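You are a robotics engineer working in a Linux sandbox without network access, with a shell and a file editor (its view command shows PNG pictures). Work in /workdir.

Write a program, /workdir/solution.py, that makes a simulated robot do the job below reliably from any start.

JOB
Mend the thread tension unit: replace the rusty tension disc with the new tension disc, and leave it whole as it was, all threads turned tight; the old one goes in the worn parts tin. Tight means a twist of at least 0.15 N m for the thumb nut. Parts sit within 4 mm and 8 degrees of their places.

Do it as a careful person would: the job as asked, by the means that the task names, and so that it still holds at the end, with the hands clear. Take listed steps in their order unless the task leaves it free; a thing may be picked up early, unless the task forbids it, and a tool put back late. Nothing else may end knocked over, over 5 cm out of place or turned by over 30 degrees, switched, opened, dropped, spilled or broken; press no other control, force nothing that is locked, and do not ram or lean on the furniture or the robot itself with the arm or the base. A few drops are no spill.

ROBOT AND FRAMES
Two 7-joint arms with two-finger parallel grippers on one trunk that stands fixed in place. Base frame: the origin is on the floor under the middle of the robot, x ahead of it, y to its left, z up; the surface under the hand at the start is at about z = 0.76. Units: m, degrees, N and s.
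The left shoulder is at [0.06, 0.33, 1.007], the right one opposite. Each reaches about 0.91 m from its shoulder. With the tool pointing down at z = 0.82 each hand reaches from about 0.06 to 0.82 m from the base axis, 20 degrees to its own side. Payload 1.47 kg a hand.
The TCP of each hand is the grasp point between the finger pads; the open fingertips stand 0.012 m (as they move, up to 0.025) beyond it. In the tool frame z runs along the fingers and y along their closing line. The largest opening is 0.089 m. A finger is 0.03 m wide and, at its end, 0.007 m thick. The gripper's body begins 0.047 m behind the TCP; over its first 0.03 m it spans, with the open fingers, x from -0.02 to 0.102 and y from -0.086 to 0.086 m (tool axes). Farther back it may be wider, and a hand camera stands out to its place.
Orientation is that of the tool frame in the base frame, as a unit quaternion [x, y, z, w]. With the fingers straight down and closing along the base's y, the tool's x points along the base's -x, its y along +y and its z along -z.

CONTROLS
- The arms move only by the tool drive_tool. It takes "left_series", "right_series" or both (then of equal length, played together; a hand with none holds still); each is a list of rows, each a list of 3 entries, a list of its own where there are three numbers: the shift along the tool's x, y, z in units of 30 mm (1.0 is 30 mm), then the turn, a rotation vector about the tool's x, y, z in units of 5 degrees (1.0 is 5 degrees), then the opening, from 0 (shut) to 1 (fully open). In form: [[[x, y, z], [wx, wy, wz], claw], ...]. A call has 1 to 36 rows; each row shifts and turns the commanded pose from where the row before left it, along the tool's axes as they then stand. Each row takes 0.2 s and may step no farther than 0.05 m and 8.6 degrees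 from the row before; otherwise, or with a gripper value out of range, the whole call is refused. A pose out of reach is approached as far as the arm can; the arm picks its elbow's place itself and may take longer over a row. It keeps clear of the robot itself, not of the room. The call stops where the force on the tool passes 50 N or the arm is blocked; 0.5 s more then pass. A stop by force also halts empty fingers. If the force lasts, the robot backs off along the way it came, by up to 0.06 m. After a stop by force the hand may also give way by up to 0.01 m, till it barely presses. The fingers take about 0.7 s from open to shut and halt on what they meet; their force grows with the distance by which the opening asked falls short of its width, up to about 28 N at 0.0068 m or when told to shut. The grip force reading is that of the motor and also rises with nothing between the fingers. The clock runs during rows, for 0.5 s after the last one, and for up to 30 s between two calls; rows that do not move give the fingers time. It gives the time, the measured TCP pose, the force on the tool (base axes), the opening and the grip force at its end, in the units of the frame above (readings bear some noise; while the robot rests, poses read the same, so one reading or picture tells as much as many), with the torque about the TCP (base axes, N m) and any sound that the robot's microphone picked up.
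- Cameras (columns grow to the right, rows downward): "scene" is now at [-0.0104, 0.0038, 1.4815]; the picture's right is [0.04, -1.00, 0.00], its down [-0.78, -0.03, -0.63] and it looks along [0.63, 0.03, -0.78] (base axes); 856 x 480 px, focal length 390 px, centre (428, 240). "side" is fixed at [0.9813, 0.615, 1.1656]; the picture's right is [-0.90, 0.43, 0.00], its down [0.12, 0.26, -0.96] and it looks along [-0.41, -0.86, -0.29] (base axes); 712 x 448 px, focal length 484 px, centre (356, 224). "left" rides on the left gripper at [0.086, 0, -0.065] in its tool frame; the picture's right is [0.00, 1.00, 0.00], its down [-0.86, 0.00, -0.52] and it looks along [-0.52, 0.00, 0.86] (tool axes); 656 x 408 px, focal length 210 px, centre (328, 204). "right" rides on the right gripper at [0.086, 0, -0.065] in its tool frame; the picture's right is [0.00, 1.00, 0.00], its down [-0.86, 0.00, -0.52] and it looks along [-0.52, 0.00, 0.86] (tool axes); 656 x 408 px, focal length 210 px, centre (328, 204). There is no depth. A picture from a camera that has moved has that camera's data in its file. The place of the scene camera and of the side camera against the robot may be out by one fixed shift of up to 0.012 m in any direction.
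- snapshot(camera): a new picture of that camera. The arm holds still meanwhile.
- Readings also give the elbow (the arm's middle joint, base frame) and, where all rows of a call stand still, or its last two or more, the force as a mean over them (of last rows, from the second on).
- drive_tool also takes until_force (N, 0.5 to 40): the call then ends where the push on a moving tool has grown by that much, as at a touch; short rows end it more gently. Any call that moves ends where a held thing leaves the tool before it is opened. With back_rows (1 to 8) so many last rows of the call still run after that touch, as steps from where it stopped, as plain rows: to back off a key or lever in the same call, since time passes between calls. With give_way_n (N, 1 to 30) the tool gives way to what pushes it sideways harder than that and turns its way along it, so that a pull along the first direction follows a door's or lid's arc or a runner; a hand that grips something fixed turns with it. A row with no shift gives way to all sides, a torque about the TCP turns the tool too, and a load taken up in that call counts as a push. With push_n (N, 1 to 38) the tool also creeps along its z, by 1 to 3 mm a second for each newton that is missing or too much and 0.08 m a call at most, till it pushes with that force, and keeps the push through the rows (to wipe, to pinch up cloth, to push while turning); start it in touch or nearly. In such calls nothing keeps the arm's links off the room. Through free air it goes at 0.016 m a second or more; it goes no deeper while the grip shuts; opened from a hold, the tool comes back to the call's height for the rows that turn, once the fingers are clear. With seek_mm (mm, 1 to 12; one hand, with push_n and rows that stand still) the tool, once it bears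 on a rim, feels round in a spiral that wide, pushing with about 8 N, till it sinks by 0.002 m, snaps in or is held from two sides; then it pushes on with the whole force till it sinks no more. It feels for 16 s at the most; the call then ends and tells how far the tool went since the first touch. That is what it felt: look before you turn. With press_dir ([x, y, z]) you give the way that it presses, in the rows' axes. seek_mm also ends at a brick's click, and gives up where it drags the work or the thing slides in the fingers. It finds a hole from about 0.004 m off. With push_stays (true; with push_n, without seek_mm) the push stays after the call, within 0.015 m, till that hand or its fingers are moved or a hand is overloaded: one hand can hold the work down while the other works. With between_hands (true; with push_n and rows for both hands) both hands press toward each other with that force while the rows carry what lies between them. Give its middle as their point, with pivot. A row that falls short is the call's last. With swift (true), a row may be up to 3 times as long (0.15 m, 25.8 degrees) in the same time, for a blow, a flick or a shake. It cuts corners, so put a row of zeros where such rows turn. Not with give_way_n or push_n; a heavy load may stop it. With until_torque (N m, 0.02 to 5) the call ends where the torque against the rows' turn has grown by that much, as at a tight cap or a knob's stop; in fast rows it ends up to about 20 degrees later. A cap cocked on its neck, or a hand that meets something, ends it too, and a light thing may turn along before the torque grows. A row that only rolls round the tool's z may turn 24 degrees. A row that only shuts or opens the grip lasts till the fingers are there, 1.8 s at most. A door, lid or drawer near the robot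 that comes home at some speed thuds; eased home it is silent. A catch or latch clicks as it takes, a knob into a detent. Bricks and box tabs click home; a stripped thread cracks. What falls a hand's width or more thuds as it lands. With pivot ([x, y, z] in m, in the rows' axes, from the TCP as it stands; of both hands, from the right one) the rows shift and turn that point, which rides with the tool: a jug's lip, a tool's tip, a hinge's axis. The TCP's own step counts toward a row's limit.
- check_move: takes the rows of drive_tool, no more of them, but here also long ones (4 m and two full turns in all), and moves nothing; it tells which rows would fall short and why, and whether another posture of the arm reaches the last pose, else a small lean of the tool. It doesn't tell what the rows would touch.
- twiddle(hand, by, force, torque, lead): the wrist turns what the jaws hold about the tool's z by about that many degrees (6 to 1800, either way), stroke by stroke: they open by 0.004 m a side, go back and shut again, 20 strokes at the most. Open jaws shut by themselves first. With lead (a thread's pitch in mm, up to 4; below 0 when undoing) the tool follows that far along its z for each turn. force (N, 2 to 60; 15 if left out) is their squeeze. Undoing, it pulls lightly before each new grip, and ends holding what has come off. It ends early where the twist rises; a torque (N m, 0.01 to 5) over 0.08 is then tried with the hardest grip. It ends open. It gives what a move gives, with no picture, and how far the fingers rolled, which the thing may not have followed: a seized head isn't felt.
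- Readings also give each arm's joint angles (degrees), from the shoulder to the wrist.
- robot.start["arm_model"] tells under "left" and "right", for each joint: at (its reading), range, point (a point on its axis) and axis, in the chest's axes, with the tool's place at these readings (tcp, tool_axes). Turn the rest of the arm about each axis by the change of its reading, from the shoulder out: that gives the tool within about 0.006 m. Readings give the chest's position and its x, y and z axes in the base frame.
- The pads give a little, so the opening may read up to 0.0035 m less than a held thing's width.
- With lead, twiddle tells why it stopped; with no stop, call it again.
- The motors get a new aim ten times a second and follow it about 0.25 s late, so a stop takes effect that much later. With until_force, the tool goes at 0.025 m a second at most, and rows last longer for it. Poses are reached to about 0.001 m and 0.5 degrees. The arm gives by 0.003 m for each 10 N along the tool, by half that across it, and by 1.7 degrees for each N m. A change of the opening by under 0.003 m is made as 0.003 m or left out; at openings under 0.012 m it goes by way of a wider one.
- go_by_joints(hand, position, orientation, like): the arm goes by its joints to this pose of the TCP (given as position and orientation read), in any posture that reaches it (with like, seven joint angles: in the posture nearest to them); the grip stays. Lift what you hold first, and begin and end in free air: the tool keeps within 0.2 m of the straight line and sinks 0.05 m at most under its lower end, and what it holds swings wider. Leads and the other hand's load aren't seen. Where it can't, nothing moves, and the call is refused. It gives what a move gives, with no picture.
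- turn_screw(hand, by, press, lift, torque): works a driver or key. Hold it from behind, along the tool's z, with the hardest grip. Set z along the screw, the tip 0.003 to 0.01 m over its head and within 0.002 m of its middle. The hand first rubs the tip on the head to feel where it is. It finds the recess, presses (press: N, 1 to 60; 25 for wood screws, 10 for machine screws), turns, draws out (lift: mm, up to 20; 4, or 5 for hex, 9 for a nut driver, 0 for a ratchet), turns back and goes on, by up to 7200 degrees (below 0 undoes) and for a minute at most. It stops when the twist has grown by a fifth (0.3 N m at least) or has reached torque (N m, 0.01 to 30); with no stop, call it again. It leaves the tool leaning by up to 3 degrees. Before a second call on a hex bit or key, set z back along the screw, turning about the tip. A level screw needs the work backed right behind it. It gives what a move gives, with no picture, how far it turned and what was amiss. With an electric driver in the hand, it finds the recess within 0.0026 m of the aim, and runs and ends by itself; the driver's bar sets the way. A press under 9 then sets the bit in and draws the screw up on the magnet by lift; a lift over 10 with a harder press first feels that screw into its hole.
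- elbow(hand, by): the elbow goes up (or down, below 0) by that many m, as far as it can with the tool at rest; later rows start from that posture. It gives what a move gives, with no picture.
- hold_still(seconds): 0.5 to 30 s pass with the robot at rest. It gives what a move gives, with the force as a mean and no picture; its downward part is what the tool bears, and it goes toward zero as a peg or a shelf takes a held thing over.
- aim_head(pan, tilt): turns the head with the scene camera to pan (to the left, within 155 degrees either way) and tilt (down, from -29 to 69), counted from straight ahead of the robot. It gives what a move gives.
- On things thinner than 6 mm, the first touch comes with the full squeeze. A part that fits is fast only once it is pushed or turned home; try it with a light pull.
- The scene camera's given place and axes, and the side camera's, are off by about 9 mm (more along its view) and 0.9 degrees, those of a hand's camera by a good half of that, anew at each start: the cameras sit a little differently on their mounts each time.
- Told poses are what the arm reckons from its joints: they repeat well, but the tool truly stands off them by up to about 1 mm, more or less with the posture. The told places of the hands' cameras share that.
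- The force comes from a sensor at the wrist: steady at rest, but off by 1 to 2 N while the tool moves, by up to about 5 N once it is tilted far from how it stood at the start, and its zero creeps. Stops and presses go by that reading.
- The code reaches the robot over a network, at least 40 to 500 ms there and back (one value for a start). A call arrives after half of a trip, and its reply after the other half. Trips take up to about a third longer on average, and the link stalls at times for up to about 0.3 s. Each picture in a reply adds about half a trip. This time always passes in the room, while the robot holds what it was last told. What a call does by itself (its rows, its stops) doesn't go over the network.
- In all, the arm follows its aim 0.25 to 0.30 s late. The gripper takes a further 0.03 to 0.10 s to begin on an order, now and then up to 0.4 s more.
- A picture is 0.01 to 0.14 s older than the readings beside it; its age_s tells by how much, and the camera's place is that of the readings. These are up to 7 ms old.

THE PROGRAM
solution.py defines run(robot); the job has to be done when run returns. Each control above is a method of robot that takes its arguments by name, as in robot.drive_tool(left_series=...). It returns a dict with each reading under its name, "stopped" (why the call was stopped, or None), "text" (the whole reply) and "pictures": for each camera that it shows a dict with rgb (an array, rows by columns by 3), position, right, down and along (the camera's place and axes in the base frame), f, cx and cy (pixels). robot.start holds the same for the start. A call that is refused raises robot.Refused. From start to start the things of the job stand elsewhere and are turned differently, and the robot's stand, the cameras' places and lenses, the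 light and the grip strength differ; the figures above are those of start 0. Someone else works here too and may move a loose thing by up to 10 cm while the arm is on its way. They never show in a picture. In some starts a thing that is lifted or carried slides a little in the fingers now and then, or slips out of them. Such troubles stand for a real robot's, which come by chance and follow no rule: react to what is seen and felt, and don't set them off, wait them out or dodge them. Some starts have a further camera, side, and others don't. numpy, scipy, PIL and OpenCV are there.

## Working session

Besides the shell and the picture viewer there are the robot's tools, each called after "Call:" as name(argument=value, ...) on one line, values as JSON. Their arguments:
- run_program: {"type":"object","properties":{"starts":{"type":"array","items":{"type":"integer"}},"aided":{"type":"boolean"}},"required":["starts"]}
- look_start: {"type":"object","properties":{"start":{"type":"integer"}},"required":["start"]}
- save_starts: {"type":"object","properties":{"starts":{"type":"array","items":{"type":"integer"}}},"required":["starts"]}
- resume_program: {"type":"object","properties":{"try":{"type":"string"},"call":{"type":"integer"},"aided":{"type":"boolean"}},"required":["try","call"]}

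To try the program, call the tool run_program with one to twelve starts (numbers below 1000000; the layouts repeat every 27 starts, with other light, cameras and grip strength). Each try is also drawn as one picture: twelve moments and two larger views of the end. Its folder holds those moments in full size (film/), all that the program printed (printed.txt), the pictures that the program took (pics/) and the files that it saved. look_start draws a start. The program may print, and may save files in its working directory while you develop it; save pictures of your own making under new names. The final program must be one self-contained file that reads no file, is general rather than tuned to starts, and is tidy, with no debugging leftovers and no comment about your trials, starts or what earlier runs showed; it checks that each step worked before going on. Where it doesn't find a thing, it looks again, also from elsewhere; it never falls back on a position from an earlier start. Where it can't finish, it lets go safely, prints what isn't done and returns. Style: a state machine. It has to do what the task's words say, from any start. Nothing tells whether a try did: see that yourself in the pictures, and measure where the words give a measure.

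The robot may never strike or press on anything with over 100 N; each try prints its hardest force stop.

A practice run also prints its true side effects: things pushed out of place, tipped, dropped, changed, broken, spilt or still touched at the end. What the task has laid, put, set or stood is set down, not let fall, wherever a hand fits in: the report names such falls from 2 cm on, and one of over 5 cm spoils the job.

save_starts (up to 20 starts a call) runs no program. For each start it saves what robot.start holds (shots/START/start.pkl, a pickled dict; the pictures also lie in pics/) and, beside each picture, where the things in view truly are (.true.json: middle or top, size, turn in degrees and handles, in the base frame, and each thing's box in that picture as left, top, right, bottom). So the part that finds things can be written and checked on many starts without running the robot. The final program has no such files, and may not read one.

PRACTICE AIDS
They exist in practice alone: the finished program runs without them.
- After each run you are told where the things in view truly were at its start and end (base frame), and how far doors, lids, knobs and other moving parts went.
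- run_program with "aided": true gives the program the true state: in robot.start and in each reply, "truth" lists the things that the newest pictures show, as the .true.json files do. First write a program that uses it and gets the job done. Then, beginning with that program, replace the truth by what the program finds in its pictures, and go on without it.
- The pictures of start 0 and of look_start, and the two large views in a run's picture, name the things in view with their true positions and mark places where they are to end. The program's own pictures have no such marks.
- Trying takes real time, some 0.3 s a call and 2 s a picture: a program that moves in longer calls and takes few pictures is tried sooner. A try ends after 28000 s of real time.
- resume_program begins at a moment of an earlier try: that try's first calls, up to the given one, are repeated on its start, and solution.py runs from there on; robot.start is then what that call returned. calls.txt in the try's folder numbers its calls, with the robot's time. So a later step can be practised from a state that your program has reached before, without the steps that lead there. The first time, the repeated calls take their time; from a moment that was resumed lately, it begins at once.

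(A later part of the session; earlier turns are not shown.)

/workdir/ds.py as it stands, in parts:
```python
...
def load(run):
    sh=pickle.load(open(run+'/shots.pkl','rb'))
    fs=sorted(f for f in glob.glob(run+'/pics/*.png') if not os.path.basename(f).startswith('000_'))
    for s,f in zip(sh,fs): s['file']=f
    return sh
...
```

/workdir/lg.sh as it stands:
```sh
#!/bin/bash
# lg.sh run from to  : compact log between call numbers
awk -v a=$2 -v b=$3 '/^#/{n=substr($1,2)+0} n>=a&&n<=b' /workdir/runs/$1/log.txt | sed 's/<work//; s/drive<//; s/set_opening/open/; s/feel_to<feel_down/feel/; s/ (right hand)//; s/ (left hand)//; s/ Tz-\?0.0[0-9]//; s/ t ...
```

Call:
run_program(starts=[15,17,21,23,26,14], aided=true)

```text
start 15: the program ran to its end; ended at 399 s after 233 calls; force stops 0; side effects: none; picture: runs/018_start15/film.png
truly, at the start (base frame, m): tension block middle [0.52, 0.035, 0.796], turned -61.0 degrees; new tension disc middle [0.529, -0.153, 0.764], turned 140.0 degrees; brass pressure disc middle [0.52, 0.035, 0.803], turned -61.0 degrees; tension spring middle [0.52, 0.035, 0.812], turned -61.0 degrees; thumb nut middle [0.52, 0.035, 0.83], turned -61.0 degrees; rusty tension disc middle [0.52, 0.035, 0.795], turned -61.0 degrees; worn parts tin top [0.545, 0.174, 0.764], turned -96.0 degrees; worn parts tin middle [0.545, 0.174, 0.771], turned -96.0 degrees; felt offcut middle [0.638, 0.19, 0.765], turned -20.0 degrees; scrap tray middle [0.65, 0.19, 0.775], turned -90.0 degrees; felt offcut middle [0.665, 0.224, 0.765], turned -90.0 degrees; felt offcut middle [0.662, 0.156, 0.765], turned 50.0 degrees; stitch length dial middle [0.844, -0.149, 0.978], turned to -20.0 degrees (shut -60.0, open 60.0); stitch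 pattern dial middle [0.844, -0.149, 0.895], turned to -60.0 degrees (shut -60.0, open 60.0); reverse button middle [0.85, 0.117, 0.978], slid to -0.0 (shut 0.0, open 0.003)
truly, at the end (base frame, m): tension block middle [0.519, 0.035, 0.796], turned -61.0 degrees; new tension disc middle [0.519, 0.035, 0.795], turned 152.0 degrees; brass pressure disc middle [0.519, 0.035, 0.803], turned -63.0 degrees; tension spring middle [0.52, 0.034, 0.812], turned -58.0 degrees; thumb nut middle [0.519, 0.035, 0.83], turned 13.0 degrees; rusty tension disc middle [0.548, 0.174, 0.768], turned -76.0 degrees; worn parts tin top [0.545, 0.174, 0.764], turned -96.0 degrees; worn parts tin middle [0.545, 0.174, 0.771], turned -96.0 degrees; felt offcut middle [0.638, 0.19, 0.765], turned -20.0 degrees; scrap tray middle [0.65, 0.19, 0.775], turned -90.0 degrees; felt offcut middle [0.662, 0.156, 0.765], turned 50.0 degrees; felt offcut middle [0.665, 0.224, 0.765], turned -90.0 degrees; reverse button middle [0.85, 0.117, 0.978], slid to -0.0 (shut 0.0, open 0.003); start stop button middle [0.85, 0.117, 0.942], slid to -0.0 (shut 0.0, open 0.003); speed slider middle [0.845, 0.0, 0.983], slid to 0.0 (shut 0.0, open 0.04); bobbin cover middle [0.823, 0.11, 0.829], slid to 0.0 (shut 0.0, open 0.034)
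truly, parts that move: stitch length dial turns from -60 (shut) to 60 (open) degrees: -20 at the start, -20 to -20 on the way, -20 at the end; stitch pattern dial turns from -60 (shut) to 60 (open) degrees: -60 at the start, -60 to -60 on the way, -60 at the end; reverse button slides from 0 (shut) to 3 (open) mm: -0 at the start, -0 to -0 on the way, -0 at the end; speed slider slides from 0 (shut) to 40 (open) mm: 0 at the start, 0 to 0 on the way, 0 at the end; start stop button slides from 0 (shut) to 3 (open) mm: -0 at the start, -0 to -0 on the way, -0 at the end; bobbin cover slides from 0 (shut) to 34 (open) mm: 0 at the start, 0 to 0 on the way, 0 at the end; accessory drawer slides from 0 (shut) to 65 (open) mm: 0 at the start, 0 to 0 on the way, 0 at the end; power switch slides from 0 (shut) to 22 (open) mm: 0 at the start, 0 to 0 on the way, 0 at the end
The tension unit is mended.

start 17: the program ran to its end; ended at 409 s after 228 calls; force stops 0; side effects: none; picture: runs/018_start17/film.png
truly, at the start (base frame, m): tension block middle [0.654, -0.149, 0.796], turned -92.0 degrees; new tension disc middle [0.519, 0.065, 0.764], turned -138.0 degrees; brass pressure disc middle [0.654, -0.149, 0.803], turned -92.0 degrees; tension spring middle [0.654, -0.149, 0.812], turned -92.0 degrees; thumb nut middle [0.654, -0.149, 0.83], turned -92.0 degrees; rusty tension disc middle [0.654, -0.149, 0.795], turned -92.0 degrees; worn parts tin top [0.635, -0.003, 0.764], turned -140.0 degrees; worn parts tin middle [0.635, -0.003, 0.771], turned -140.0 degrees; felt offcut middle [0.688, 0.14, 0.765], turned -20.0 degrees; scrap tray middle [0.7, 0.14, 0.775], turned -90.0 degrees; felt offcut middle [0.712, 0.106, 0.765], turned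 50.0 degrees; felt offcut middle [0.715, 0.174, 0.765], turned -90.0 degrees; reverse button middle [0.9, 0.067, 0.978], slid to -0.0 (shut 0.0, open 0.003); start stop button middle [0.9, 0.067, 0.942], slid to -0.0 (shut 0.0, open 0.003)
truly, at the end (base frame, m): tension block middle [0.656, -0.149, 0.796], turned -94.0 degrees; new tension disc middle [0.656, -0.148, 0.795], turned 175.0 degrees; brass pressure disc middle [0.656, -0.149, 0.803], turned -87.0 degrees; tension spring middle [0.657, -0.149, 0.812], turned -91.0 degrees; thumb nut middle [0.656, -0.149, 0.83], turned 85.0 degrees; rusty tension disc middle [0.636, -0.003, 0.768], turned -82.0 degrees; worn parts tin top [0.635, -0.003, 0.764], turned -140.0 degrees; worn parts tin middle [0.635, -0.003, 0.771], turned -140.0 degrees; stitch length dial middle [0.894, -0.199, 0.978], turned to -20.0 degrees (shut -60.0, open 60.0); stitch pattern dial middle [0.894, -0.199, 0.895], turned to -60.0 degrees (shut -60.0, open 60.0); speed slider middle [0.895, -0.05, 0.983], slid to 0.0 (shut 0.0, open 0.04); power switch middle [0.855, -0.189, 0.796], slid to 0.0 (shut 0.0, open 0.022); bobbin winder lever middle [0.937, -0.158, 1.043], slid to -0.0 (shut 0.0, open 0.02); bobbin winder shaft middle [0.945, -0.21, 1.039], turned to 0.0 degrees (shut 0.0, open 360.0); felt patch middle [0.82, -0.365, 0.761], turned -85.0 degrees; felt offcut middle [0.712, 0.106, 0.765], turned 50.0 degrees
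truly, parts that move: reverse button slides from 0 (shut) to 3 (open) mm: -0 at the start, -0 to -0 on the way, -0 at the end; start stop button slides from 0 (shut) to 3 (open) mm: -0 at the start, -0 to -0 on the way, -0 at the end; stitch length dial turns from -60 (shut) to 60 (open) degrees: -20 at the start, -20 to -20 on the way, -20 at the end; stitch pattern dial turns from -60 (shut) to 60 (open) degrees: -60 at the start, -60 to -60 on the way, -60 at the end; power switch slides from 0 (shut) to 22 (open) mm: 0 at the start, 0 to 0 on the way, 0 at the end; speed slider slides from 0 (shut) to 40 (open) mm: 0 at the start, 0 to 0 on the way, 0 at the end; bobbin winder lever slides from 0 (shut) to 20 (open) mm: -0 at the start, -0 to -0 on the way, -0 at the end; bobbin winder shaft turns from 0 (shut) to 360 (open) degrees: 0 at the start, 0 to 0 on the way, 0 at the end
TAKE_OFF: the pressure disc is not in the fingers
The tension unit is mended.

start 21: the program ran to its end; ended at 490 s after 256 calls; force stops 0; side effects: none; picture: runs/018_start21/film.png
truly, at the start (base frame, m): tension block middle [0.619, -0.07, 0.796], turned -147.0 degrees; new tension disc middle [0.505, -0.105, 0.764], turned 25.0 degrees; brass pressure disc middle [0.619, -0.07, 0.803], turned -147.0 degrees; tension spring middle [0.619, -0.07, 0.812], turned -147.0 degrees; thumb nut middle [0.619, -0.07, 0.83], turned -147.0 degrees; rusty tension disc middle [0.619, -0.07, 0.795], turned -147.0 degrees; worn parts tin top [0.455, 0.097, 0.764], turned 3.0 degrees; worn parts tin middle [0.455, 0.097, 0.771], turned 3.0 degrees; felt offcut middle [0.588, 0.14, 0.765], turned -20.0 degrees; scrap tray middle [0.6, 0.14, 0.775], turned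 -90.0 degrees; felt offcut middle [0.612, 0.106, 0.765], turned 50.0 degrees; felt offcut middle [0.615, 0.174, 0.765], turned -90.0 degrees; reverse button middle [0.8, 0.067, 0.978], slid to -0.0 (shut 0.0, open 0.003); start stop button middle [0.8, 0.067, 0.942], slid to -0.0 (shut 0.0, open 0.003); bobbin cover middle [0.773, 0.06, 0.829], slid to 0.0 (shut 0.0, open 0.034); speed slider middle [0.795, -0.05, 0.983], slid to 0.0 (shut 0.0, open 0.04)
truly, at the end (base frame, m): tension block middle [0.619, -0.073, 0.796], turned -152.0 degrees; new tension disc middle [0.619, -0.073, 0.795], turned -5.0 degrees; brass pressure disc middle [0.62, -0.073, 0.803], turned -145.0 degrees; tension spring middle [0.619, -0.074, 0.812], turned -143.0 degrees; thumb nut middle [0.619, -0.073, 0.83], turned -169.0 degrees; rusty tension disc middle [0.455, 0.096, 0.768], turned -170.0 degrees; worn parts tin top [0.455, 0.097, 0.764], turned 3.0 degrees; speed slider middle [0.795, -0.05, 0.983], slid to 0.0 (shut 0.0, open 0.04); stitch length dial middle [0.794, -0.199, 0.978], turned to -20.0 degrees (shut -60.0, open 60.0); stitch pattern dial middle [0.794, -0.199, 0.895], turned to -60.0 degrees (shut -60.0, open 60.0); bobbin winder lever middle [0.837, -0.158, 1.043], slid to -0.0 (shut 0.0, open 0.02); power switch middle [0.755, -0.189, 0.796], slid to 0.0 (shut 0.0, open 0.022); worn parts tin middle [0.455, 0.097, 0.771], turned 3.0 degrees; reverse button middle [0.8, 0.067, 0.978], slid to -0.0 (shut 0.0, open 0.003); bobbin winder shaft middle [0.845, -0.21, 1.039], turned to 0.0 degrees (shut 0.0, open 360.0); felt offcut middle [0.612, 0.106, 0.765], turned 50.0 degrees
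truly, parts that move: reverse button slides from 0 (shut) to 3 (open) mm: -0 at the start, -0 to -0 on the way, -0 at the end; start stop button slides from 0 (shut) to 3 (open) mm: -0 at the start, -0 to -0 on the way, -0 at the end; bobbin cover slides from 0 (shut) to 34 (open) mm: 0 at the start, 0 to 0 on the way, 0 at the end; speed slider slides from 0 (shut) to 40 (open) mm: 0 at the start, 0 to 0 on the way, 0 at the end; stitch length dial turns from -60 (shut) to 60 (open) degrees: -20 at the start, -20 to -20 on the way, -20 at the end; stitch pattern dial turns from -60 (shut) to 60 (open) degrees: -60 at the start, -60 to -60 on the way, -60 at the end; bobbin winder lever slides from 0 (shut) to 20 (open) mm: -0 at the start, -0 to -0 on the way, -0 at the end; bobbin winder shaft turns from 0 (shut) to 360 (open) degrees: 0 at the start, 0 to 0 on the way, 0 at the end
TAKE_OFF: the rusty disc is not in the fingers
The tension unit is mended.

start 23: the program ran to its end; ended at 454 s after 239 calls; force stops 0; side effects: none; picture: runs/018_start23/film.png
truly, at the start (base frame, m): tension block middle [0.654, -0.054, 0.796], turned -160.0 degrees; new tension disc middle [0.697, -0.259, 0.764], turned -132.0 degrees; brass pressure disc middle [0.654, -0.054, 0.803], turned -160.0 degrees; tension spring middle [0.654, -0.054, 0.812], turned -160.0 degrees; thumb nut middle [0.654, -0.054, 0.83], turned -160.0 degrees; rusty tension disc middle [0.654, -0.054, 0.795], turned -160.0 degrees; worn parts tin top [0.622, 0.111, 0.764], turned -53.0 degrees; worn parts tin middle [0.622, 0.111, 0.771], turned -53.0 degrees
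truly, at the end (base frame, m): tension block middle [0.651, -0.053, 0.796], turned -157.0 degrees; new tension disc middle [0.651, -0.053, 0.795], turned 114.0 degrees; brass pressure disc middle [0.651, -0.053, 0.803], turned -152.0 degrees; tension spring middle [0.65, -0.052, 0.812], turned -135.0 degrees; thumb nut middle [0.651, -0.053, 0.83], turned -121.0 degrees; rusty tension disc middle [0.62, 0.11, 0.768], turned -27.0 degrees; worn parts tin top [0.622, 0.111, 0.764], turned -53.0 degrees; worn parts tin middle [0.622, 0.111, 0.771], turned -53.0 degrees; felt offcut middle [0.762, 0.056, 0.765], turned 50.0 degrees; felt offcut middle [0.738, 0.09, 0.765], turned -20.0 degrees; scrap tray middle [0.75, 0.09, 0.775], turned -90.0 degrees; felt offcut middle [0.765, 0.124, 0.765], turned -90.0 degrees; speed slider middle [0.945, -0.1, 0.983], slid to 0.0 (shut 0.0, open 0.04); reverse button middle [0.95, 0.017, 0.978], slid to -0.0 (shut 0.0, open 0.003); stitch length dial middle [0.944, -0.249, 0.978], turned to -20.0 degrees (shut -60.0, open 60.0); start stop button middle [0.95, 0.017, 0.942], slid to -0.0 (shut 0.0, open 0.003)
truly, parts that move: speed slider slides from 0 (shut) to 40 (open) mm: 0 at the start, 0 to 0 on the way, 0 at the end; reverse button slides from 0 (shut) to 3 (open) mm: -0 at the start, -0 to -0 on the way, -0 at the end; start stop button slides from 0 (shut) to 3 (open) mm: -0 at the start, -0 to -0 on the way, -0 at the end; bobbin cover slides from 0 (shut) to 34 (open) mm: 0 at the start, 0 to 0 on the way, 0 at the end; accessory drawer slides from 0 (shut) to 65 (open) mm: 0 at the start, 0 to 0 on the way, 0 at the end; power switch slides from 0 (shut) to 22 (open) mm: 0 at the start, 0 to 0 on the way, 0 at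 the end; stitch pattern dial turns from -60 (shut) to 60 (open) degrees: -60 at the start, -60 to -60 on the way, -60 at the end; stitch length dial turns from -60 (shut) to 60 (open) degrees: -20 at the start, -20 to -20 on the way, -20 at the end
PUT_ASIDE: the thumb nut is not in the fingers
The tension unit is mended.

start 26: the program ran to its end; ended at 399 s after 228 calls; force stops 0; side effects: none; picture: runs/018_start26/film.png
truly, at the start (base frame, m): tension block middle [0.655, -0.083, 0.796], turned -112.0 degrees; new tension disc middle [0.546, -0.044, 0.764], turned 161.0 degrees; brass pressure disc middle [0.655, -0.083, 0.803], turned -112.0 degrees; tension spring middle [0.655, -0.083, 0.812], turned -112.0 degrees; thumb nut middle [0.655, -0.083, 0.83], turned -112.0 degrees; rusty tension disc middle [0.655, -0.083, 0.795], turned -112.0 degrees; worn parts tin top [0.597, 0.063, 0.764], turned 2.0 degrees; worn parts tin middle [0.597, 0.063, 0.771], turned 2.0 degrees; felt offcut middle [0.688, 0.19, 0.765], turned -20.0 degrees; scrap tray middle [0.7, 0.19, 0.775], turned -90.0 degrees; felt offcut middle [0.712, 0.156, 0.765], turned 50.0 degrees; felt offcut middle [0.715, 0.224, 0.765], turned -90.0 degrees
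truly, at the end (base frame, m): tension block middle [0.655, -0.083, 0.796], turned -112.0 degrees; new tension disc middle [0.546, -0.044, 0.764], turned 161.0 degrees; brass pressure disc middle [0.641, -0.266, 0.764], turned -115.0 degrees; tension spring middle [0.685, -0.206, 0.77], turned -114.0 degrees; thumb nut middle [0.611, -0.194, 0.767], turned -65.0 degrees; rusty tension disc middle [0.569, -0.256, 0.764], turned 178.0 degrees; worn parts tin top [0.597, 0.063, 0.764], turned 2.0 degrees; worn parts tin middle [0.597, 0.063, 0.771], turned 2.0 degrees; felt patch middle [0.82, -0.315, 0.761], turned -85.0 degrees
truly, parts that move: stitch length dial turns from -60 (shut) to 60 (open) degrees: -20 at the start, -20 to -20 on the way, -20 at the end; stitch pattern dial turns from -60 (shut) to 60 (open) degrees: -60 at the start, -60 to -60 on the way, -60 at the end; power switch slides from 0 (shut) to 22 (open) mm: 0 at the start, 0 to 0 on the way, 0 at the end; bobbin winder lever slides from 0 (shut) to 20 (open) mm: -0 at the start, -0 to -0 on the way, -0 at the end; bobbin winder shaft turns from 0 (shut) to 360 (open) degrees: 0 at the start, 0 to 0 on the way, 0 at the end; accessory drawer slides from 0 (shut) to 65 (open) mm: 0 at the start, 0 to 0 on the way, 0 at the end; bobbin cover slides from 0 (shut) to 34 (open) mm: 0 at the start, 0 to 0 on the way, 0 at the end; handwheel turns from 0 (shut) to 360 (open) degrees: -0 at the start, -0 to -0 on the way, -0 at the end
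DISCARD: the hand did not get to its place (None)
DISCARD: the hand did not get to its place (None)
DISCARD: the hand did not get to its place (None)
DISCARD: the hand did not get to its place (None)
DISCARD: the hand did not get to its place (None)
DISCARD: the hand did not get to its place (None)
DISCARD: the hand did not get to its place (None)
DISCARD: the hand did not get to its place (None)
DISCARD: the hand did not get to its place (None)
DISCARD: the hand did not get to its place (None)
DISCARD: the hand did not get to its place (None)
DISCARD: the hand did not get to its place (None)
DISCARD: the hand did not get to its place (None)
DISCARD: the hand did not get to its place (None)
DISCARD: the hand did not get to its place (None)
Stopped: the hand did not get to its place (None). Not done: put the rusty disc in the tin, fit the new disc, fit the pressure disc, fit the spring, fit the thumb nut, tighten the thumb nut.

start 14: the program ran to its end; ended at 450 s after 247 calls; force stops 0; side effects: none; picture: runs/018_start14/film.png
truly, at the start (base frame, m): tension block middle [0.629, -0.171, 0.796], turned -137.0 degrees; new tension disc middle [0.754, -0.08, 0.764], turned 116.0 degrees; brass pressure disc middle [0.629, -0.171, 0.803], turned -137.0 degrees; tension spring middle [0.629, -0.171, 0.812], turned -137.0 degrees; thumb nut middle [0.629, -0.171, 0.83], turned -137.0 degrees; rusty tension disc middle [0.629, -0.171, 0.795], turned -137.0 degrees; worn parts tin top [0.559, -0.008, 0.764], turned -77.0 degrees; worn parts tin middle [0.559, -0.008, 0.771], turned -77.0 degrees
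truly, at the end (base frame, m): tension block middle [0.632, -0.174, 0.796], turned -136.0 degrees; new tension disc middle [0.632, -0.173, 0.795], turned -101.0 degrees; brass pressure disc middle [0.632, -0.173, 0.803], turned -144.0 degrees; tension spring middle [0.632, -0.174, 0.812], turned -138.0 degrees; thumb nut middle [0.632, -0.174, 0.83], turned -76.0 degrees; rusty tension disc middle [0.562, -0.006, 0.768], turned -94.0 degrees; worn parts tin top [0.559, -0.008, 0.764], turned -77.0 degrees; worn parts tin middle [0.559, -0.008, 0.771], turned -77.0 degrees; stitch length dial middle [0.894, -0.249, 0.978], turned to -20.0 degrees (shut -60.0, open 60.0); stitch pattern dial middle [0.894, -0.249, 0.895], turned to -60.0 degrees (shut -60.0, open 60.0); felt offcut middle [0.712, 0.056, 0.765], turned 50.0 degrees; felt offcut middle [0.688, 0.09, 0.765], turned -20.0 degrees; bobbin winder lever middle [0.937, -0.208, 1.043], slid to -0.0 (shut 0.0, open 0.02); scrap tray middle [0.7, 0.09, 0.775], turned -90.0 degrees; bobbin winder shaft middle [0.945, -0.26, 1.039], turned to 0.0 degrees (shut 0.0, open 360.0); reverse button middle [0.9, 0.017, 0.978], slid to -0.0 (shut 0.0, open 0.003)
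truly, parts that move: stitch length dial turns from -60 (shut) to 60 (open) degrees: -20 at the start, -20 to -20 on the way, -20 at the end; stitch pattern dial turns from -60 (shut) to 60 (open) degrees: -60 at the start, -60 to -60 on the way, -60 at the end; power switch slides from 0 (shut) to 22 (open) mm: 0 at the start, 0 to 0 on the way, 0 at the end; bobbin winder lever slides from 0 (shut) to 20 (open) mm: -0 at the start, -0 to -0 on the way, -0 at the end; bobbin winder shaft turns from 0 (shut) to 360 (open) degrees: 0 at the start, 0 to 0 on the way, 0 at the end; accessory drawer slides from 0 (shut) to 65 (open) mm: 0 at the start, 0 to 0 on the way, 0 at the end; bobbin cover slides from 0 (shut) to 34 (open) mm: 0 at the start, 0 to 0 on the way, 0 at the end; presser foot lever turns from 0 (shut) to 55 (open) degrees: -0 at the start, -0 to -0 on the way, -0 at the end
PICK: the new disc is not in the fingers
The tension unit is mended.
```

```bash
cd /workdir; grep -h "PROBE\|  rise" runs/018_*/log.txt | cut -c1-150; grep -n "discard" runs/018_start26/log.txt | head -3 | cut -c1-60; n=$(grep "discard" runs/018_start26/log.txt | head -1 | cut -d' ' -f1 | tr -d '#'); ./lg.sh 018_start26 $((n-2)) $((n+14)) 200
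```

```text
   PROBE [] 0.03639999999999988 0.7592114766094041
   PROBE ['new disc'] 0.03929999999999989 0.7592114766094041
   PROBE ['new disc', 'pressure disc'] 0.04719999999999991 0.7592114766094041
   PROBE ['new disc', 'pressure disc', 'spring'] 0.06269999999999987 0.7592114766094041
   PROBE [] 0.03639999999999999 0.7599114766094041
   PROBE ['new disc'] 0.039100000000000024 0.7599114766094041
   PROBE ['new disc', 'pressure disc'] 0.04699999999999993 0.7599114766094041
   PROBE ['new disc', 'pressure disc', 'spring'] 0.06289999999999996 0.7599114766094041
   rise pressure disc -0.00010000000000005838
   PROBE [] 0.03599999999999992 0.7598114766094041
   PROBE ['new disc'] 0.038999999999999924 0.7598114766094041
   PROBE ['new disc', 'pressure disc'] 0.046699999999999964 0.7598114766094041
   PROBE ['new disc', 'pressure disc', 'spring'] 0.06240000000000001 0.7598114766094041
   PROBE [] 0.039100000000000024 0.760211476609404
   rise rusty disc 0.00010000000000002368
   PROBE [] 0.03610000000000002 0.760211476609404
   PROBE ['new disc'] 0.039000000000000035 0.760211476609404
   PROBE ['new disc', 'pressure disc'] 0.04700000000000004 0.760211476609404
   PROBE ['new disc', 'pressure disc', 'spring'] 0.06259999999999999 0.760211476609404
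   PROBE [] 0.0361999999999999 0.7594114766094041
   PROBE ['new disc'] 0.0391999999999999 0.7594114766094041
   PROBE ['new disc', 'pressure disc'] 0.04679999999999995 0.7594114766094041
   PROBE ['new disc', 'pressure disc', 'spring'] 0.06259999999999988 0.7594114766094041
   PROBE [] 0.03620000000000001 0.7599114766094041
105:#96 snap 16 right look<views_round<search_box<discard<wo
114:#104 snap 17 right look<views_round<search_box<discard<w
123:#112 snap 18 right look<views_round<search_box<discard<w
#94 185s move<go<travel<views_round r [655.6, -83.1, 949.4] ln-0.0,0.2 yw21 j-150 F[0.2, 0.7, -0.1] w39.2/28  old[655, -83, 927] y-80 t1
#95 186s move<go<travel<views_round r [655.6, -83.4, 949.8] ln-0.0,0.2 yw21 j-150 F[0.1, 0.3, -0.4] w39.2/28  old[655, -84, 928] y-80 t1
#96 snap 16 right look<views_round<search_box<discard 
   box worn parts tin [0.5976 0.0489 0.7599 0.0494] 0.704168518312928
#97 188s move<go<travel<hover r [646.9, -62.8, 949.3] ln-0.1,-0.1 yw21 j-149 F[0.1, 0.2, -0.5] w39.2/28  old[646, -63, 928] y-79 t1
#98 190s move<go<travel<hover r [646.3, -62.5, 949.6] ln-0.2,-0.0 yw-80 j-48 F[0.0, 0.2, -0.3] w39.2/28  old[646, -62, 928] y179 t1
#99 191s move<go<travel<hover r [603.5, 35.9, 881.4] ln-0.2,-0.0 yw-80 j-37 F[0.1, 0.0, -0.5] w39.2/28 right hand out of reach, approached as far as the arm can: row 4 (row 4: joint 1 at its end (1 is
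#100 193s rest<recover r [603.7, 35.7, 881.8] ln-0.1,-0.1 yw-80 j-37 F[-0.1, 0.0, -0.4] w39.2/28  old[604, 36, 860] y179 t1
#101 195s move<go<travel<views_round r [655.0, -84.4, 949.8] ln0.2,0.0 yw-80 j-49 F[0.0, 0.3, -0.3] w39.2/27  old[655, -84, 928] y179 t1
#102 197s move<go<travel<views_round r [655.1, -83.2, 949.9] ln0.1,0.2 yw21 j-150 F[0.4, 0.7, -0.1] w39.2/28  old[655, -83, 928] y-80 t1
#103 198s move<go<travel<views_round r [655.5, -83.9, 950.3] ln0.3,0.2 yw21 j-150 F[0.0, 0.3, -0.2] w39.2/28  old[655, -84, 928] y-80 t1
#104 snap 17 right look<views_round<search_box<discard 
   box worn parts tin [0.5978 0.0491 0.7599 0.046 ] 0.707950323837061
#105 200s move<go<travel<hover r [646.6, -63.0, 949.5] ln0.3,0.2 yw21 j-148 F[-0.1, 0.5, -0.1] w39.2/28  old[646, -63, 928] y-80 t1
#106 202s move<go<travel<hover r [646.5, -62.9, 949.8] ln0.0,-0.2 yw-80 j-48 F[0.1, 0.3, -0.4] w39.2/28  
#107 204s move<go<travel<hover r [603.3, 35.8, 882.0] ln0.2,0.3 yw-80 j-37 F[0.0, 0.5, -0.4] w39.2/28 right hand out of reach, approached as far as the arm can: row 4 (row 4: joint 1 at its end (1 is 
#108 205s rest<recover r [603.3, 35.6, 881.9] ln0.3,0.2 yw-80 j-37 F[0.0, 0.2, -0.2] w39.2/28  
#109 207s move<go<travel<views_round r [655.5, -84.4, 950.4] ln-0.0,0.2 yw-80 j-49 F[0.2, 0.0, -0.3] w39.2/28  old[655, -84, 929] y179 t1
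#110 209s move<go<travel<views_round r [655.4, -83.3, 949.7] ln0.1,0.2 yw21 j-150 F[-0.1, 0.5, -0.5] w39.2/28  old[655, -83, 928] y-80 t1
```

```bash
cd /workdir; ./lg.sh 018_start26 84 93 420; grep -n "out of reach" runs/01[3678]_*/log.txt | grep -v "018_start26\|017_start17" | cut -c1-400 | head; python3 - <<'EOF'
import pickle
s=pickle.load(open('/workdir/shots/26/start.pkl','rb'))
import pprint; print(s['arm_model']['right']); print(s['chest position'], s['right_joint angles'])
sh=pickle.load(open('/workdir/runs/018_start26/shots.pkl','rb'))
for x in sh[:19]: print(x['n'],x['tag'],x['last']['right_position'],x['last']['right_joint angles'],x['last']['right_elbow'])
EOF
```

```text
#84 164s move<go<travel<hover_over_stud r [655.4, -84.1, 875.9] ln0.0,0.1 yw-12 j-117 F[0.1, 0.4, 0.0] w51.7/0  
#85 snap 15 right look<hover_over_stud<take_off 
   box tension block [ 0.6555 -0.0832  0.7599  1.181 ] 0.8828068141016854
#86 169s feel_to<descend<take_off r [655.6, -83.1, 817.1] ln0.0,0.1 yw-12 j-115 F[0.0, 0.3, 0.0] w51.7/0  
#87 171s open<take_off r [655.7, -83.1, 817.0] ln0.0,0.1 yw-12 j-115 F[0.0, 0.2, 0.1] w39.2/28  old[655, -83, 795] y-113 t1
#88 175s lift<rise<lift_clear<take_off r [655.3, -83.1, 873.4] ln0.0,0.1 yw-12 j-117 F[0.2, 0.2, -0.3] w39.2/28  old[655, -83, 852] y-113 t1
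#89 176s move<go<travel<hover r [649.1, -68.5, 873.6] ln0.0,0.1 yw-12 j-115 F[-0.1, 0.5, -0.4] w39.2/28  old[649, -68, 852] y-113 t1
#90 178s move<go<travel<hover r [649.0, -68.2, 873.0] ln0.0,0.0 yw-80 j-49 F[0.0, 0.3, -0.2] w39.2/28  old[649, -68, 851] y180 t1
#91 180s move<go<travel<hover r [606.4, 34.5, 873.5] ln0.2,-0.1 yw-80 j-37 F[0.1, 0.2, -0.3] w39.2/28 right hand out of reach, approached as far as the arm can: row 4 (row 4: joint 1 at its end (1 is at the shoulder); short by 0.023 m and 0.0 degrees) old[606, 35, 852] y179
#92 181s rest<recover r [606.6, 34.4, 873.3] ln0.2,-0.1 yw-80 j-37 F[0.0, 0.3, -0.2] w39.2/28  old[607, 35, 852] y179
#93 183s move<go<travel<views_round r [655.3, -83.1, 949.6] ln0.4,0.3 yw-80 j-49 F[0.0, 0.3, -0.4] w39.2/28  old[655, -83, 928] y179
{'at': [76.93, -38.13, -42.97, 120.44, -24.9, 89.48, -139.04], 'range': [[-175.0, 175.0], [-116.0, 118.0], [-175.0, 175.0], [-3.0, 181.0], [-175.0, 175.0], [-95.0, 178.0], [-175.0, 175.0]], 'point': [[0.06, -0.33, 0.0], [0.06, -0.33, 0.0], [0.0191, -0.5062, 0.2305], [0.0608, -0.4849, 0.2542], [0.3414, -0.2847, 0.3214], [0.3414, -0.2847, 0.3214], [0.3988, -0.2349, 0.2244]], 'axis': [[0.0, 0.0, 1.0], [-0.9741, 0.2261, 0.0], [-0.1396, -0.6015, 0.7866], [-0.5915, 0.6877, 0.4209], [0.7554, 0.6553, -0.0091], [-0.6553, 0.7554, -0.0001], [0.0001, -0.0001, -1.0]], 'slides': [False, False, False, False, False, False, False], 'tcp': [0.3988, -0.2349, 0.0746], 'tool_axes': [[-1.0, 0.0003, -0.0001], [0.0003, 1.0, -0.0001], [0.0001, -0.0001, -1.0]]}
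[0.0002, 0.0002, 1.0069] [76.9, -38.1, -43.0, 120.4, -24.9, 89.5, -139.0]
4 head_views<survey<work [0.3602, -0.4598, 1.0807] [49.1, -51.5, -44.2, 123.1, -33.5, 97.3, -122.1] [-0.047, -0.509, 1.219]
6 look<measure<work [0.5685, -0.117, 0.9794] [150.0, -30.5, -113.0, 93.9, -28.7, 75.4, -127.5] [0.2281, -0.3709, 1.2489]
8 look<measure<work [0.6473, -0.0851, 0.8904] [169.6, -48.2, -128.4, 76.2, -37.9, 73.3, -109.1] [0.304, -0.3327, 1.1779]
10 look<measure<work [0.6479, -0.0855, 0.8906] [169.2, -48.4, -127.8, 76.2, -38.2, 73.2, -24.7] [0.304, -0.3339, 1.1771]
12 look<measure<work [0.6476, -0.0857, 0.8905] [170.4, -47.4, -130.1, 76.2, -36.2, 72.7, 59.0] [0.3022, -0.3301, 1.18]
14 look<measure<work [0.6475, -0.0859, 0.8903] [170.7, -46.8, -131.1, 76.6, -35.2, 72.0, 144.6] [0.3011, -0.329, 1.1818]
21 look<hover_over_stud<reach_nut<unscrew<work [0.6556, -0.0828, 0.8746] [171.9, -49.7, -131.5, 74.5, -36.9, 71.6, 144.2] [0.3092, -0.3263, 1.1698]
51 look<put_aside<work [0.61, -0.1931, 0.8732] [136.8, -66.2, -93.2, 96.4, -66.8, 84.5, -128.8] [0.2919, -0.4761, 1.1221]
57 look<hover_over_stud<take_off<work [0.6562, -0.0836, 0.8746] [162.2, -67.9, -101.3, 71.6, -65.3, 87.1, -118.5] [0.3379, -0.365, 1.1078]
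62 look<put_aside<work [0.6854, -0.2061, 0.8727] [148.9, -67.8, -100.4, 74.9, -65.8, 86.4, -128.7] [0.322, -0.428, 1.109]
68 look<hover_over_stud<take_off<work [0.6572, -0.0847, 0.8751] [162.4, -67.3, -102.0, 71.5, -64.7, 86.7, -111.1] [0.337, -0.3642, 1.11]
72 look<shed_old_disc<take_off<work [0.655, -0.0833, 0.8369] [161.5, -70.0, -103.7, 74.5, -66.8, 83.0, -109.9] [0.3411, -0.371, 1.096]
74 look<shed_old_disc<take_off<work [0.6549, -0.0831, 0.8369] [161.5, -70.0, -103.7, 74.5, -66.8, 82.9, -109.9] [0.3411, -0.371, 1.096]
76 look<shed_old_disc<take_off<work [0.655, -0.0833, 0.8369] [161.5, -70.0, -103.7, 74.5, -66.8, 83.0, -109.9] [0.341, -0.3699, 1.096]
79 look<put_aside<work [0.6407, -0.2667, 0.8727] [132.6, -64.2, -97.0, 92.0, -64.5, 82.9, -118.6] [0.279, -0.4912, 1.129]
85 look<hover_over_stud<take_off<work [0.6554, -0.0841, 0.8759] [161.9, -67.0, -102.0, 72.3, -64.4, 86.2, -116.9] [0.3362, -0.3658, 1.111]
96 look<views_round<search_box<discard<work [0.6556, -0.0834, 0.9498] [164.8, -72.4, -83.7, 63.6, -76.6, 103.0, -150.1] [0.342, -0.3522, 1.1009]
104 look<views_round<search_box<discard<work [0.6555, -0.0839, 0.9503] [164.6, -72.3, -83.7, 64.0, -76.6, 102.8, -149.9] [0.3409, -0.3531, 1.1012]
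112 look<views_round<search_box<discard<work [0.6556, -0.0838, 0.9493] [164.8, -71.4, -85.4, 63.5, -74.9, 102.0, -150.9] [0.3401, -0.3521, 1.1051]
```

```bash
cd /workdir; python3 - <<'EOF'
import pickle,glob,numpy as np
np.set_printoptions(precision=0,suppress=True,linewidth=200)
for s in range(0,27,2):
    d=pickle.load(open('shots/%d/start.pkl'%s,'rb')); print(s,np.array(d['left_joint angles']),np.array(d['right_joint angles']))
print(d['arm_model']['left']['range'],d['arm_model']['left']['axis'][:3])
for r in sorted(glob.glob('runs/01[678]_*')):
    sh=pickle.load(open(r+'/shots.pkl','rb')); k=sh[1]['camera']
    J=np.array([x['last'][k+'_joint angles'] for x in sh[1:]]); print(r[5:],k,'park',np.array(sh[0]['last'][k+'_joint angles'])[:3],J.min(0)[:6],J.max(0)[:6])
EOF
```

```text
0 [  27.   -4.    3.  113.    0.   72. -150.] [  87.  -47.  -56.  122.  -37.   89. -138.]
2 [  28.   -4.    3.  110.    0.   74. -149.] [ 115.  -42.  -88.   96.  -42.   87. -150.]
4 [  54.  -30.  -41.  126.  -19.   78. -158.] [  47.  -17.  -10.  113.   -3.   84. -142.]
6 [  32.    8.    8.   86.   -1.   85. -140.] [-59. -23.  46. 122.  17.  74. 160.]
8 [  52.  -19.  -14.  116.   -5.   83. -141.] [  79.  -36.  -48.  127.  -26.   80. -138.]
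10 [  33.   -8.    7.  109.    1.   79. -140.] [  74.  -51.  -38.  123.  -29.  100. -138.]
12 [  72.  -40.  -39.  121.  -24.   92. -141.] [  42.   -8.  -12.  112.   -2.   76. -150.]
14 [  42.  -13.   -4.  108.   -1.   85. -142.] [-71. -36.  53. 120.  28.  84. 152.]
16 [  51.  -18.  -13.  114.   -4.   83. -141.] [  74.  -51.  -38.  123.  -29.   99. -138.]
18 [  61.  -30.  -23.  120.  -11.   87. -139.] [  53.  -17.  -14.  111.   -4.   86. -140.]
20 [  38.  -18.  -14.  117.   -5.   81. -155.] [  85.  -25.  -50.  117.  -19.   80. -139.]
22 [  37.  -11.    2.  106.    0.   84. -141.] [  66.  -26.  -51.  121.  -20.   77. -157.]
24 [  38.  -20.  -15.  117.   -5.   83. -156.] [  86.  -20.  -51.  112.  -16.   81. -140.]
26 [  33.   -6.   -3.  113.   -0.   74. -150.] [  77.  -38.  -43.  120.  -25.   90. -139.]
[[-175.0, 175.0], [-116.0, 118.0], [-175.0, 175.0], [-3.0, 181.0], [-175.0, 175.0], [-95.0, 178.0], [-175.0, 175.0]] [[0.0, 0.0, -1.0], [0.544, 0.8391, 0.0], [0.0914, -0.0592, -0.9941]]
016_start10 right park [ 53. -54. -45.] [ 110.  -67. -136.   65.  -66.   58.] [161. -25. -92. 111. -22.  86.]
016_start12 left park [ 47. -50. -44.] [ 45.   9. -90.  67.  11.  48.] [ 99.  69. -37. 129.  68.  90.]
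017_start13 right park [ 49. -52. -44.] [ 30.  20. -90.  60.  10.  54.] [ 85.  70. -19. 109.  70.  93.]
017_start15 left park [ 16. -35. -28.] [  8.   2. -45.  56. -19.  48.] [ 72.  52.  28. 116.  20.  73.]
017_start16 right park [ 53. -54. -45.] [ 125.  -74. -136.   50.  -71.   80.] [175. -45. -89.  99. -36.  93.]
017_start17 right park [ 39. -45. -41.] [  4.  21. -82.  80.  16.  56.] [ 68.  66. -17. 113.  65.  87.]
017_start18 left park [ 37. -43. -40.] [ 31.  17. -73.  43.   7.  51.] [ 78.  66. -10. 113.  58.  90.]
017_start19 right park [ 58. -58. -46.] [ 122.  -71. -132.   66.  -71.   62.] [173. -32. -88. 108. -26.  89.]
017_start20 left park [ 16. -35. -28.] [ 14.   8. -53.  65. -11.  49.] [ 73.  54.  18. 120.  40.  76.]
017_start21 right park [ 49. -51. -44.] [ 47.  29. -88.  74.  19.  57.] [ 98.  71. -30. 117.  71.  91.]
017_start22 right park [ 38. -44. -40.] [ 25.  25. -75.  52.  14.  57.] [ 62.  68. -18. 102.  63.  89.]
017_start23 right park [ 48. -51. -44.] [ 52.  38. -84.  52.  31.  66.] [ 70.  71. -55. 101.  72.  91.]
017_start24 left park [ 16. -35. -28.] [ 25.   8. -50.  60.  -9.  48.] [ 74.  56.  11. 124.  40.  79.]
017_start25 right park [ 33. -41. -38.] [ 37.  12. -76.  66.   9.  50.] [ 72.  60. -16. 121.  59.  82.]
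018_start14 right park [-95. -51.  44.] [-33.  13. -14.  49. -31.  33.] [ 30.  59.  42. 120.   7.  95.]
018_start15 left park [ 16. -35. -28.] [  8.   2. -46.  60. -13.  48.] [ 73.  50.  20. 117.  21.  72.]
018_start17 right park [ 39. -45. -41.] [ 31.  21. -82.  68.  12.  53.] [ 65.  66. -19. 114.  64.  87.]
018_start21 right park [ 48. -51. -44.] [ 44.  25. -88.  81.  16.  54.] [ 95.  70. -25. 118.  70.  91.]
018_start23 right park [ 48. -51. -44.] [ 37.  32. -84.  25.  13.  59.] [ 66.  76. -17. 103.  69.  97.]
018_start26 right park [ 49. -52. -44.] [ 123.  -79. -132.   63.  -79.   72.] [172. -30. -81. 109. -29. 105.]
```

```bash
cd /workdir; for s in 17 21 23 14; do n=$(grep -m1 "rest<recover" runs/018_start$s/log.txt | cut -d' ' -f1 | tr -d '#'); echo "-- $s"; ./lg.sh 018_start$s $((n-3)) $((n+1)) 230; done
```

```text
-- 17
#69 131s feel_to<descend<take_off r [654.5, -149.4, 826.6] ln-0.3,0.2 yw-74 j-110 F[0.3, 0.1, 0.3] w42.3/0  
#70 132s open<take_off r [654.1, -149.7, 827.4] ln0.1,0.2 yw-74 j-110 F[0.5, 0.1, 0.1] w31.2/28  cup[655, -149, 804] y-92 old[655, -149, 796] y-92
#71 133s lift<shed_old_disc<take_off r [654.5, -149.4, 837.2] ln0.3,0.2 yw-74 j-109 F[0.2, -0.1, -0.6] w31.2/1  cup[655, -149, 813] y-91 t1 old[655, -149, 805] y-91 t1
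#72 134s rest<recover r [654.1, -149.5, 837.3] ln0.1,0.2 yw-74 j-109 F[-1.5, -0.5, 0.7] w6.0/28  blk[655, -149, 796] y-92 cup[654, -149, 803] y-90 old[654, -149, 795] y-91
#73 136s open<let_go<_lg<recover r [654.1, -149.5, 837.3] ln0.1,0.2 yw-74 j-109 F[0.3, 0.0, 0.1] w42.8/0  
-- 21
#89 161s feel_to<descend<take_off r [619.2, -72.6, 816.4] ln-0.0,0.2 yw-74 j-109 F[-0.1, -0.1, 0.2] w51.2/0  
#90 162s open<take_off r [619.1, -71.5, 817.0] ln-0.0,0.2 yw-74 j-109 F[0.0, -0.3, 0.3] w38.9/28  old[619, -70, 795] y-147 t1
#91 164s lift<rise<lift_clear<take_off r [618.5, -72.6, 846.1] ln-0.0,0.2 yw-74 j-107 F[-0.7, -0.1, 0.0] w5.6/27 STOP 8: the held thing left the tool old[618, -70, 795] y-149
#92 165s rest<recover r [618.5, -72.6, 846.1] ln-0.0,0.2 yw-74 j-108 F[-0.5, 0.0, 0.0] w5.6/27  
#93 167s open<let_go<_lg<recover r [618.6, -72.7, 846.2] ln-0.0,0.2 yw-74 j-108 F[0.0, 0.1, 0.0] w51.2/0  
-- 23
#49 95s lift<rise<lift_clear<unscrew r [652.6, -55.3, 872.3] ln-0.2,0.1 yw-14 j-160 F[0.2, 0.0, 0.2] w25.6/28  nut[653, -55, 853] y-79
#50 96s move<go<travel<hover r [686.8, -135.4, 871.9] ln-0.1,0.0 yw-22 j-160 F[0.3, 0.2, -0.2] w24.8/28  nut[687, -135, 852] y-97
#51 100s move<go<travel<hover r [686.7, -135.0, 872.9] ln0.2,0.0 yw90 j80 F[0.2, 0.1, 0.5] w0.0/20 STOP 12: the held thing left the tool nut[686, -135, 768] y28
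#52 101s rest<recover r [686.7, -135.1, 872.8] ln0.0,0.0 yw90 j80 F[0.2, 0.0, 0.4] w0.0/20  nut[686, -135, 767] y28
#53 102s open<let_go<_lg<recover r [686.7, -135.1, 872.8] ln0.0,0.0 yw90 j80 F[0.2, 0.0, 0.5] w36.8/0  
-- 14
#104 179s move<go<pick r [751.5, -78.6, 821.6] ln7.5,-2.7 yw-20 j-128 F[-0.4, -0.1, 0.4] w54.7/0  new[810, 3, 764] y110
#105 182s feel_to<descend<pick r [752.1, -79.5, 785.6] ln7.5,-2.8 yw-20 j-128 F[-0.1, 0.0, 0.6] w54.7/0  
#106 183s open<pick r [752.1, -79.4, 785.5] ln7.5,-2.8 yw-20 j-127 F[-0.3, 0.1, 0.7] w0.0/21  
#107 184s rest<recover r [752.2, -79.4, 785.6] ln7.5,-2.8 yw-20 j-127 F[-0.2, 0.0, 0.7] w0.0/21  
#108 186s open<let_go<_lg<recover r [752.3, -79.4, 786.1] ln7.6,-2.7 yw-20 j-127 F[-0.2, 0.1, 0.6] w51.6/0  
```

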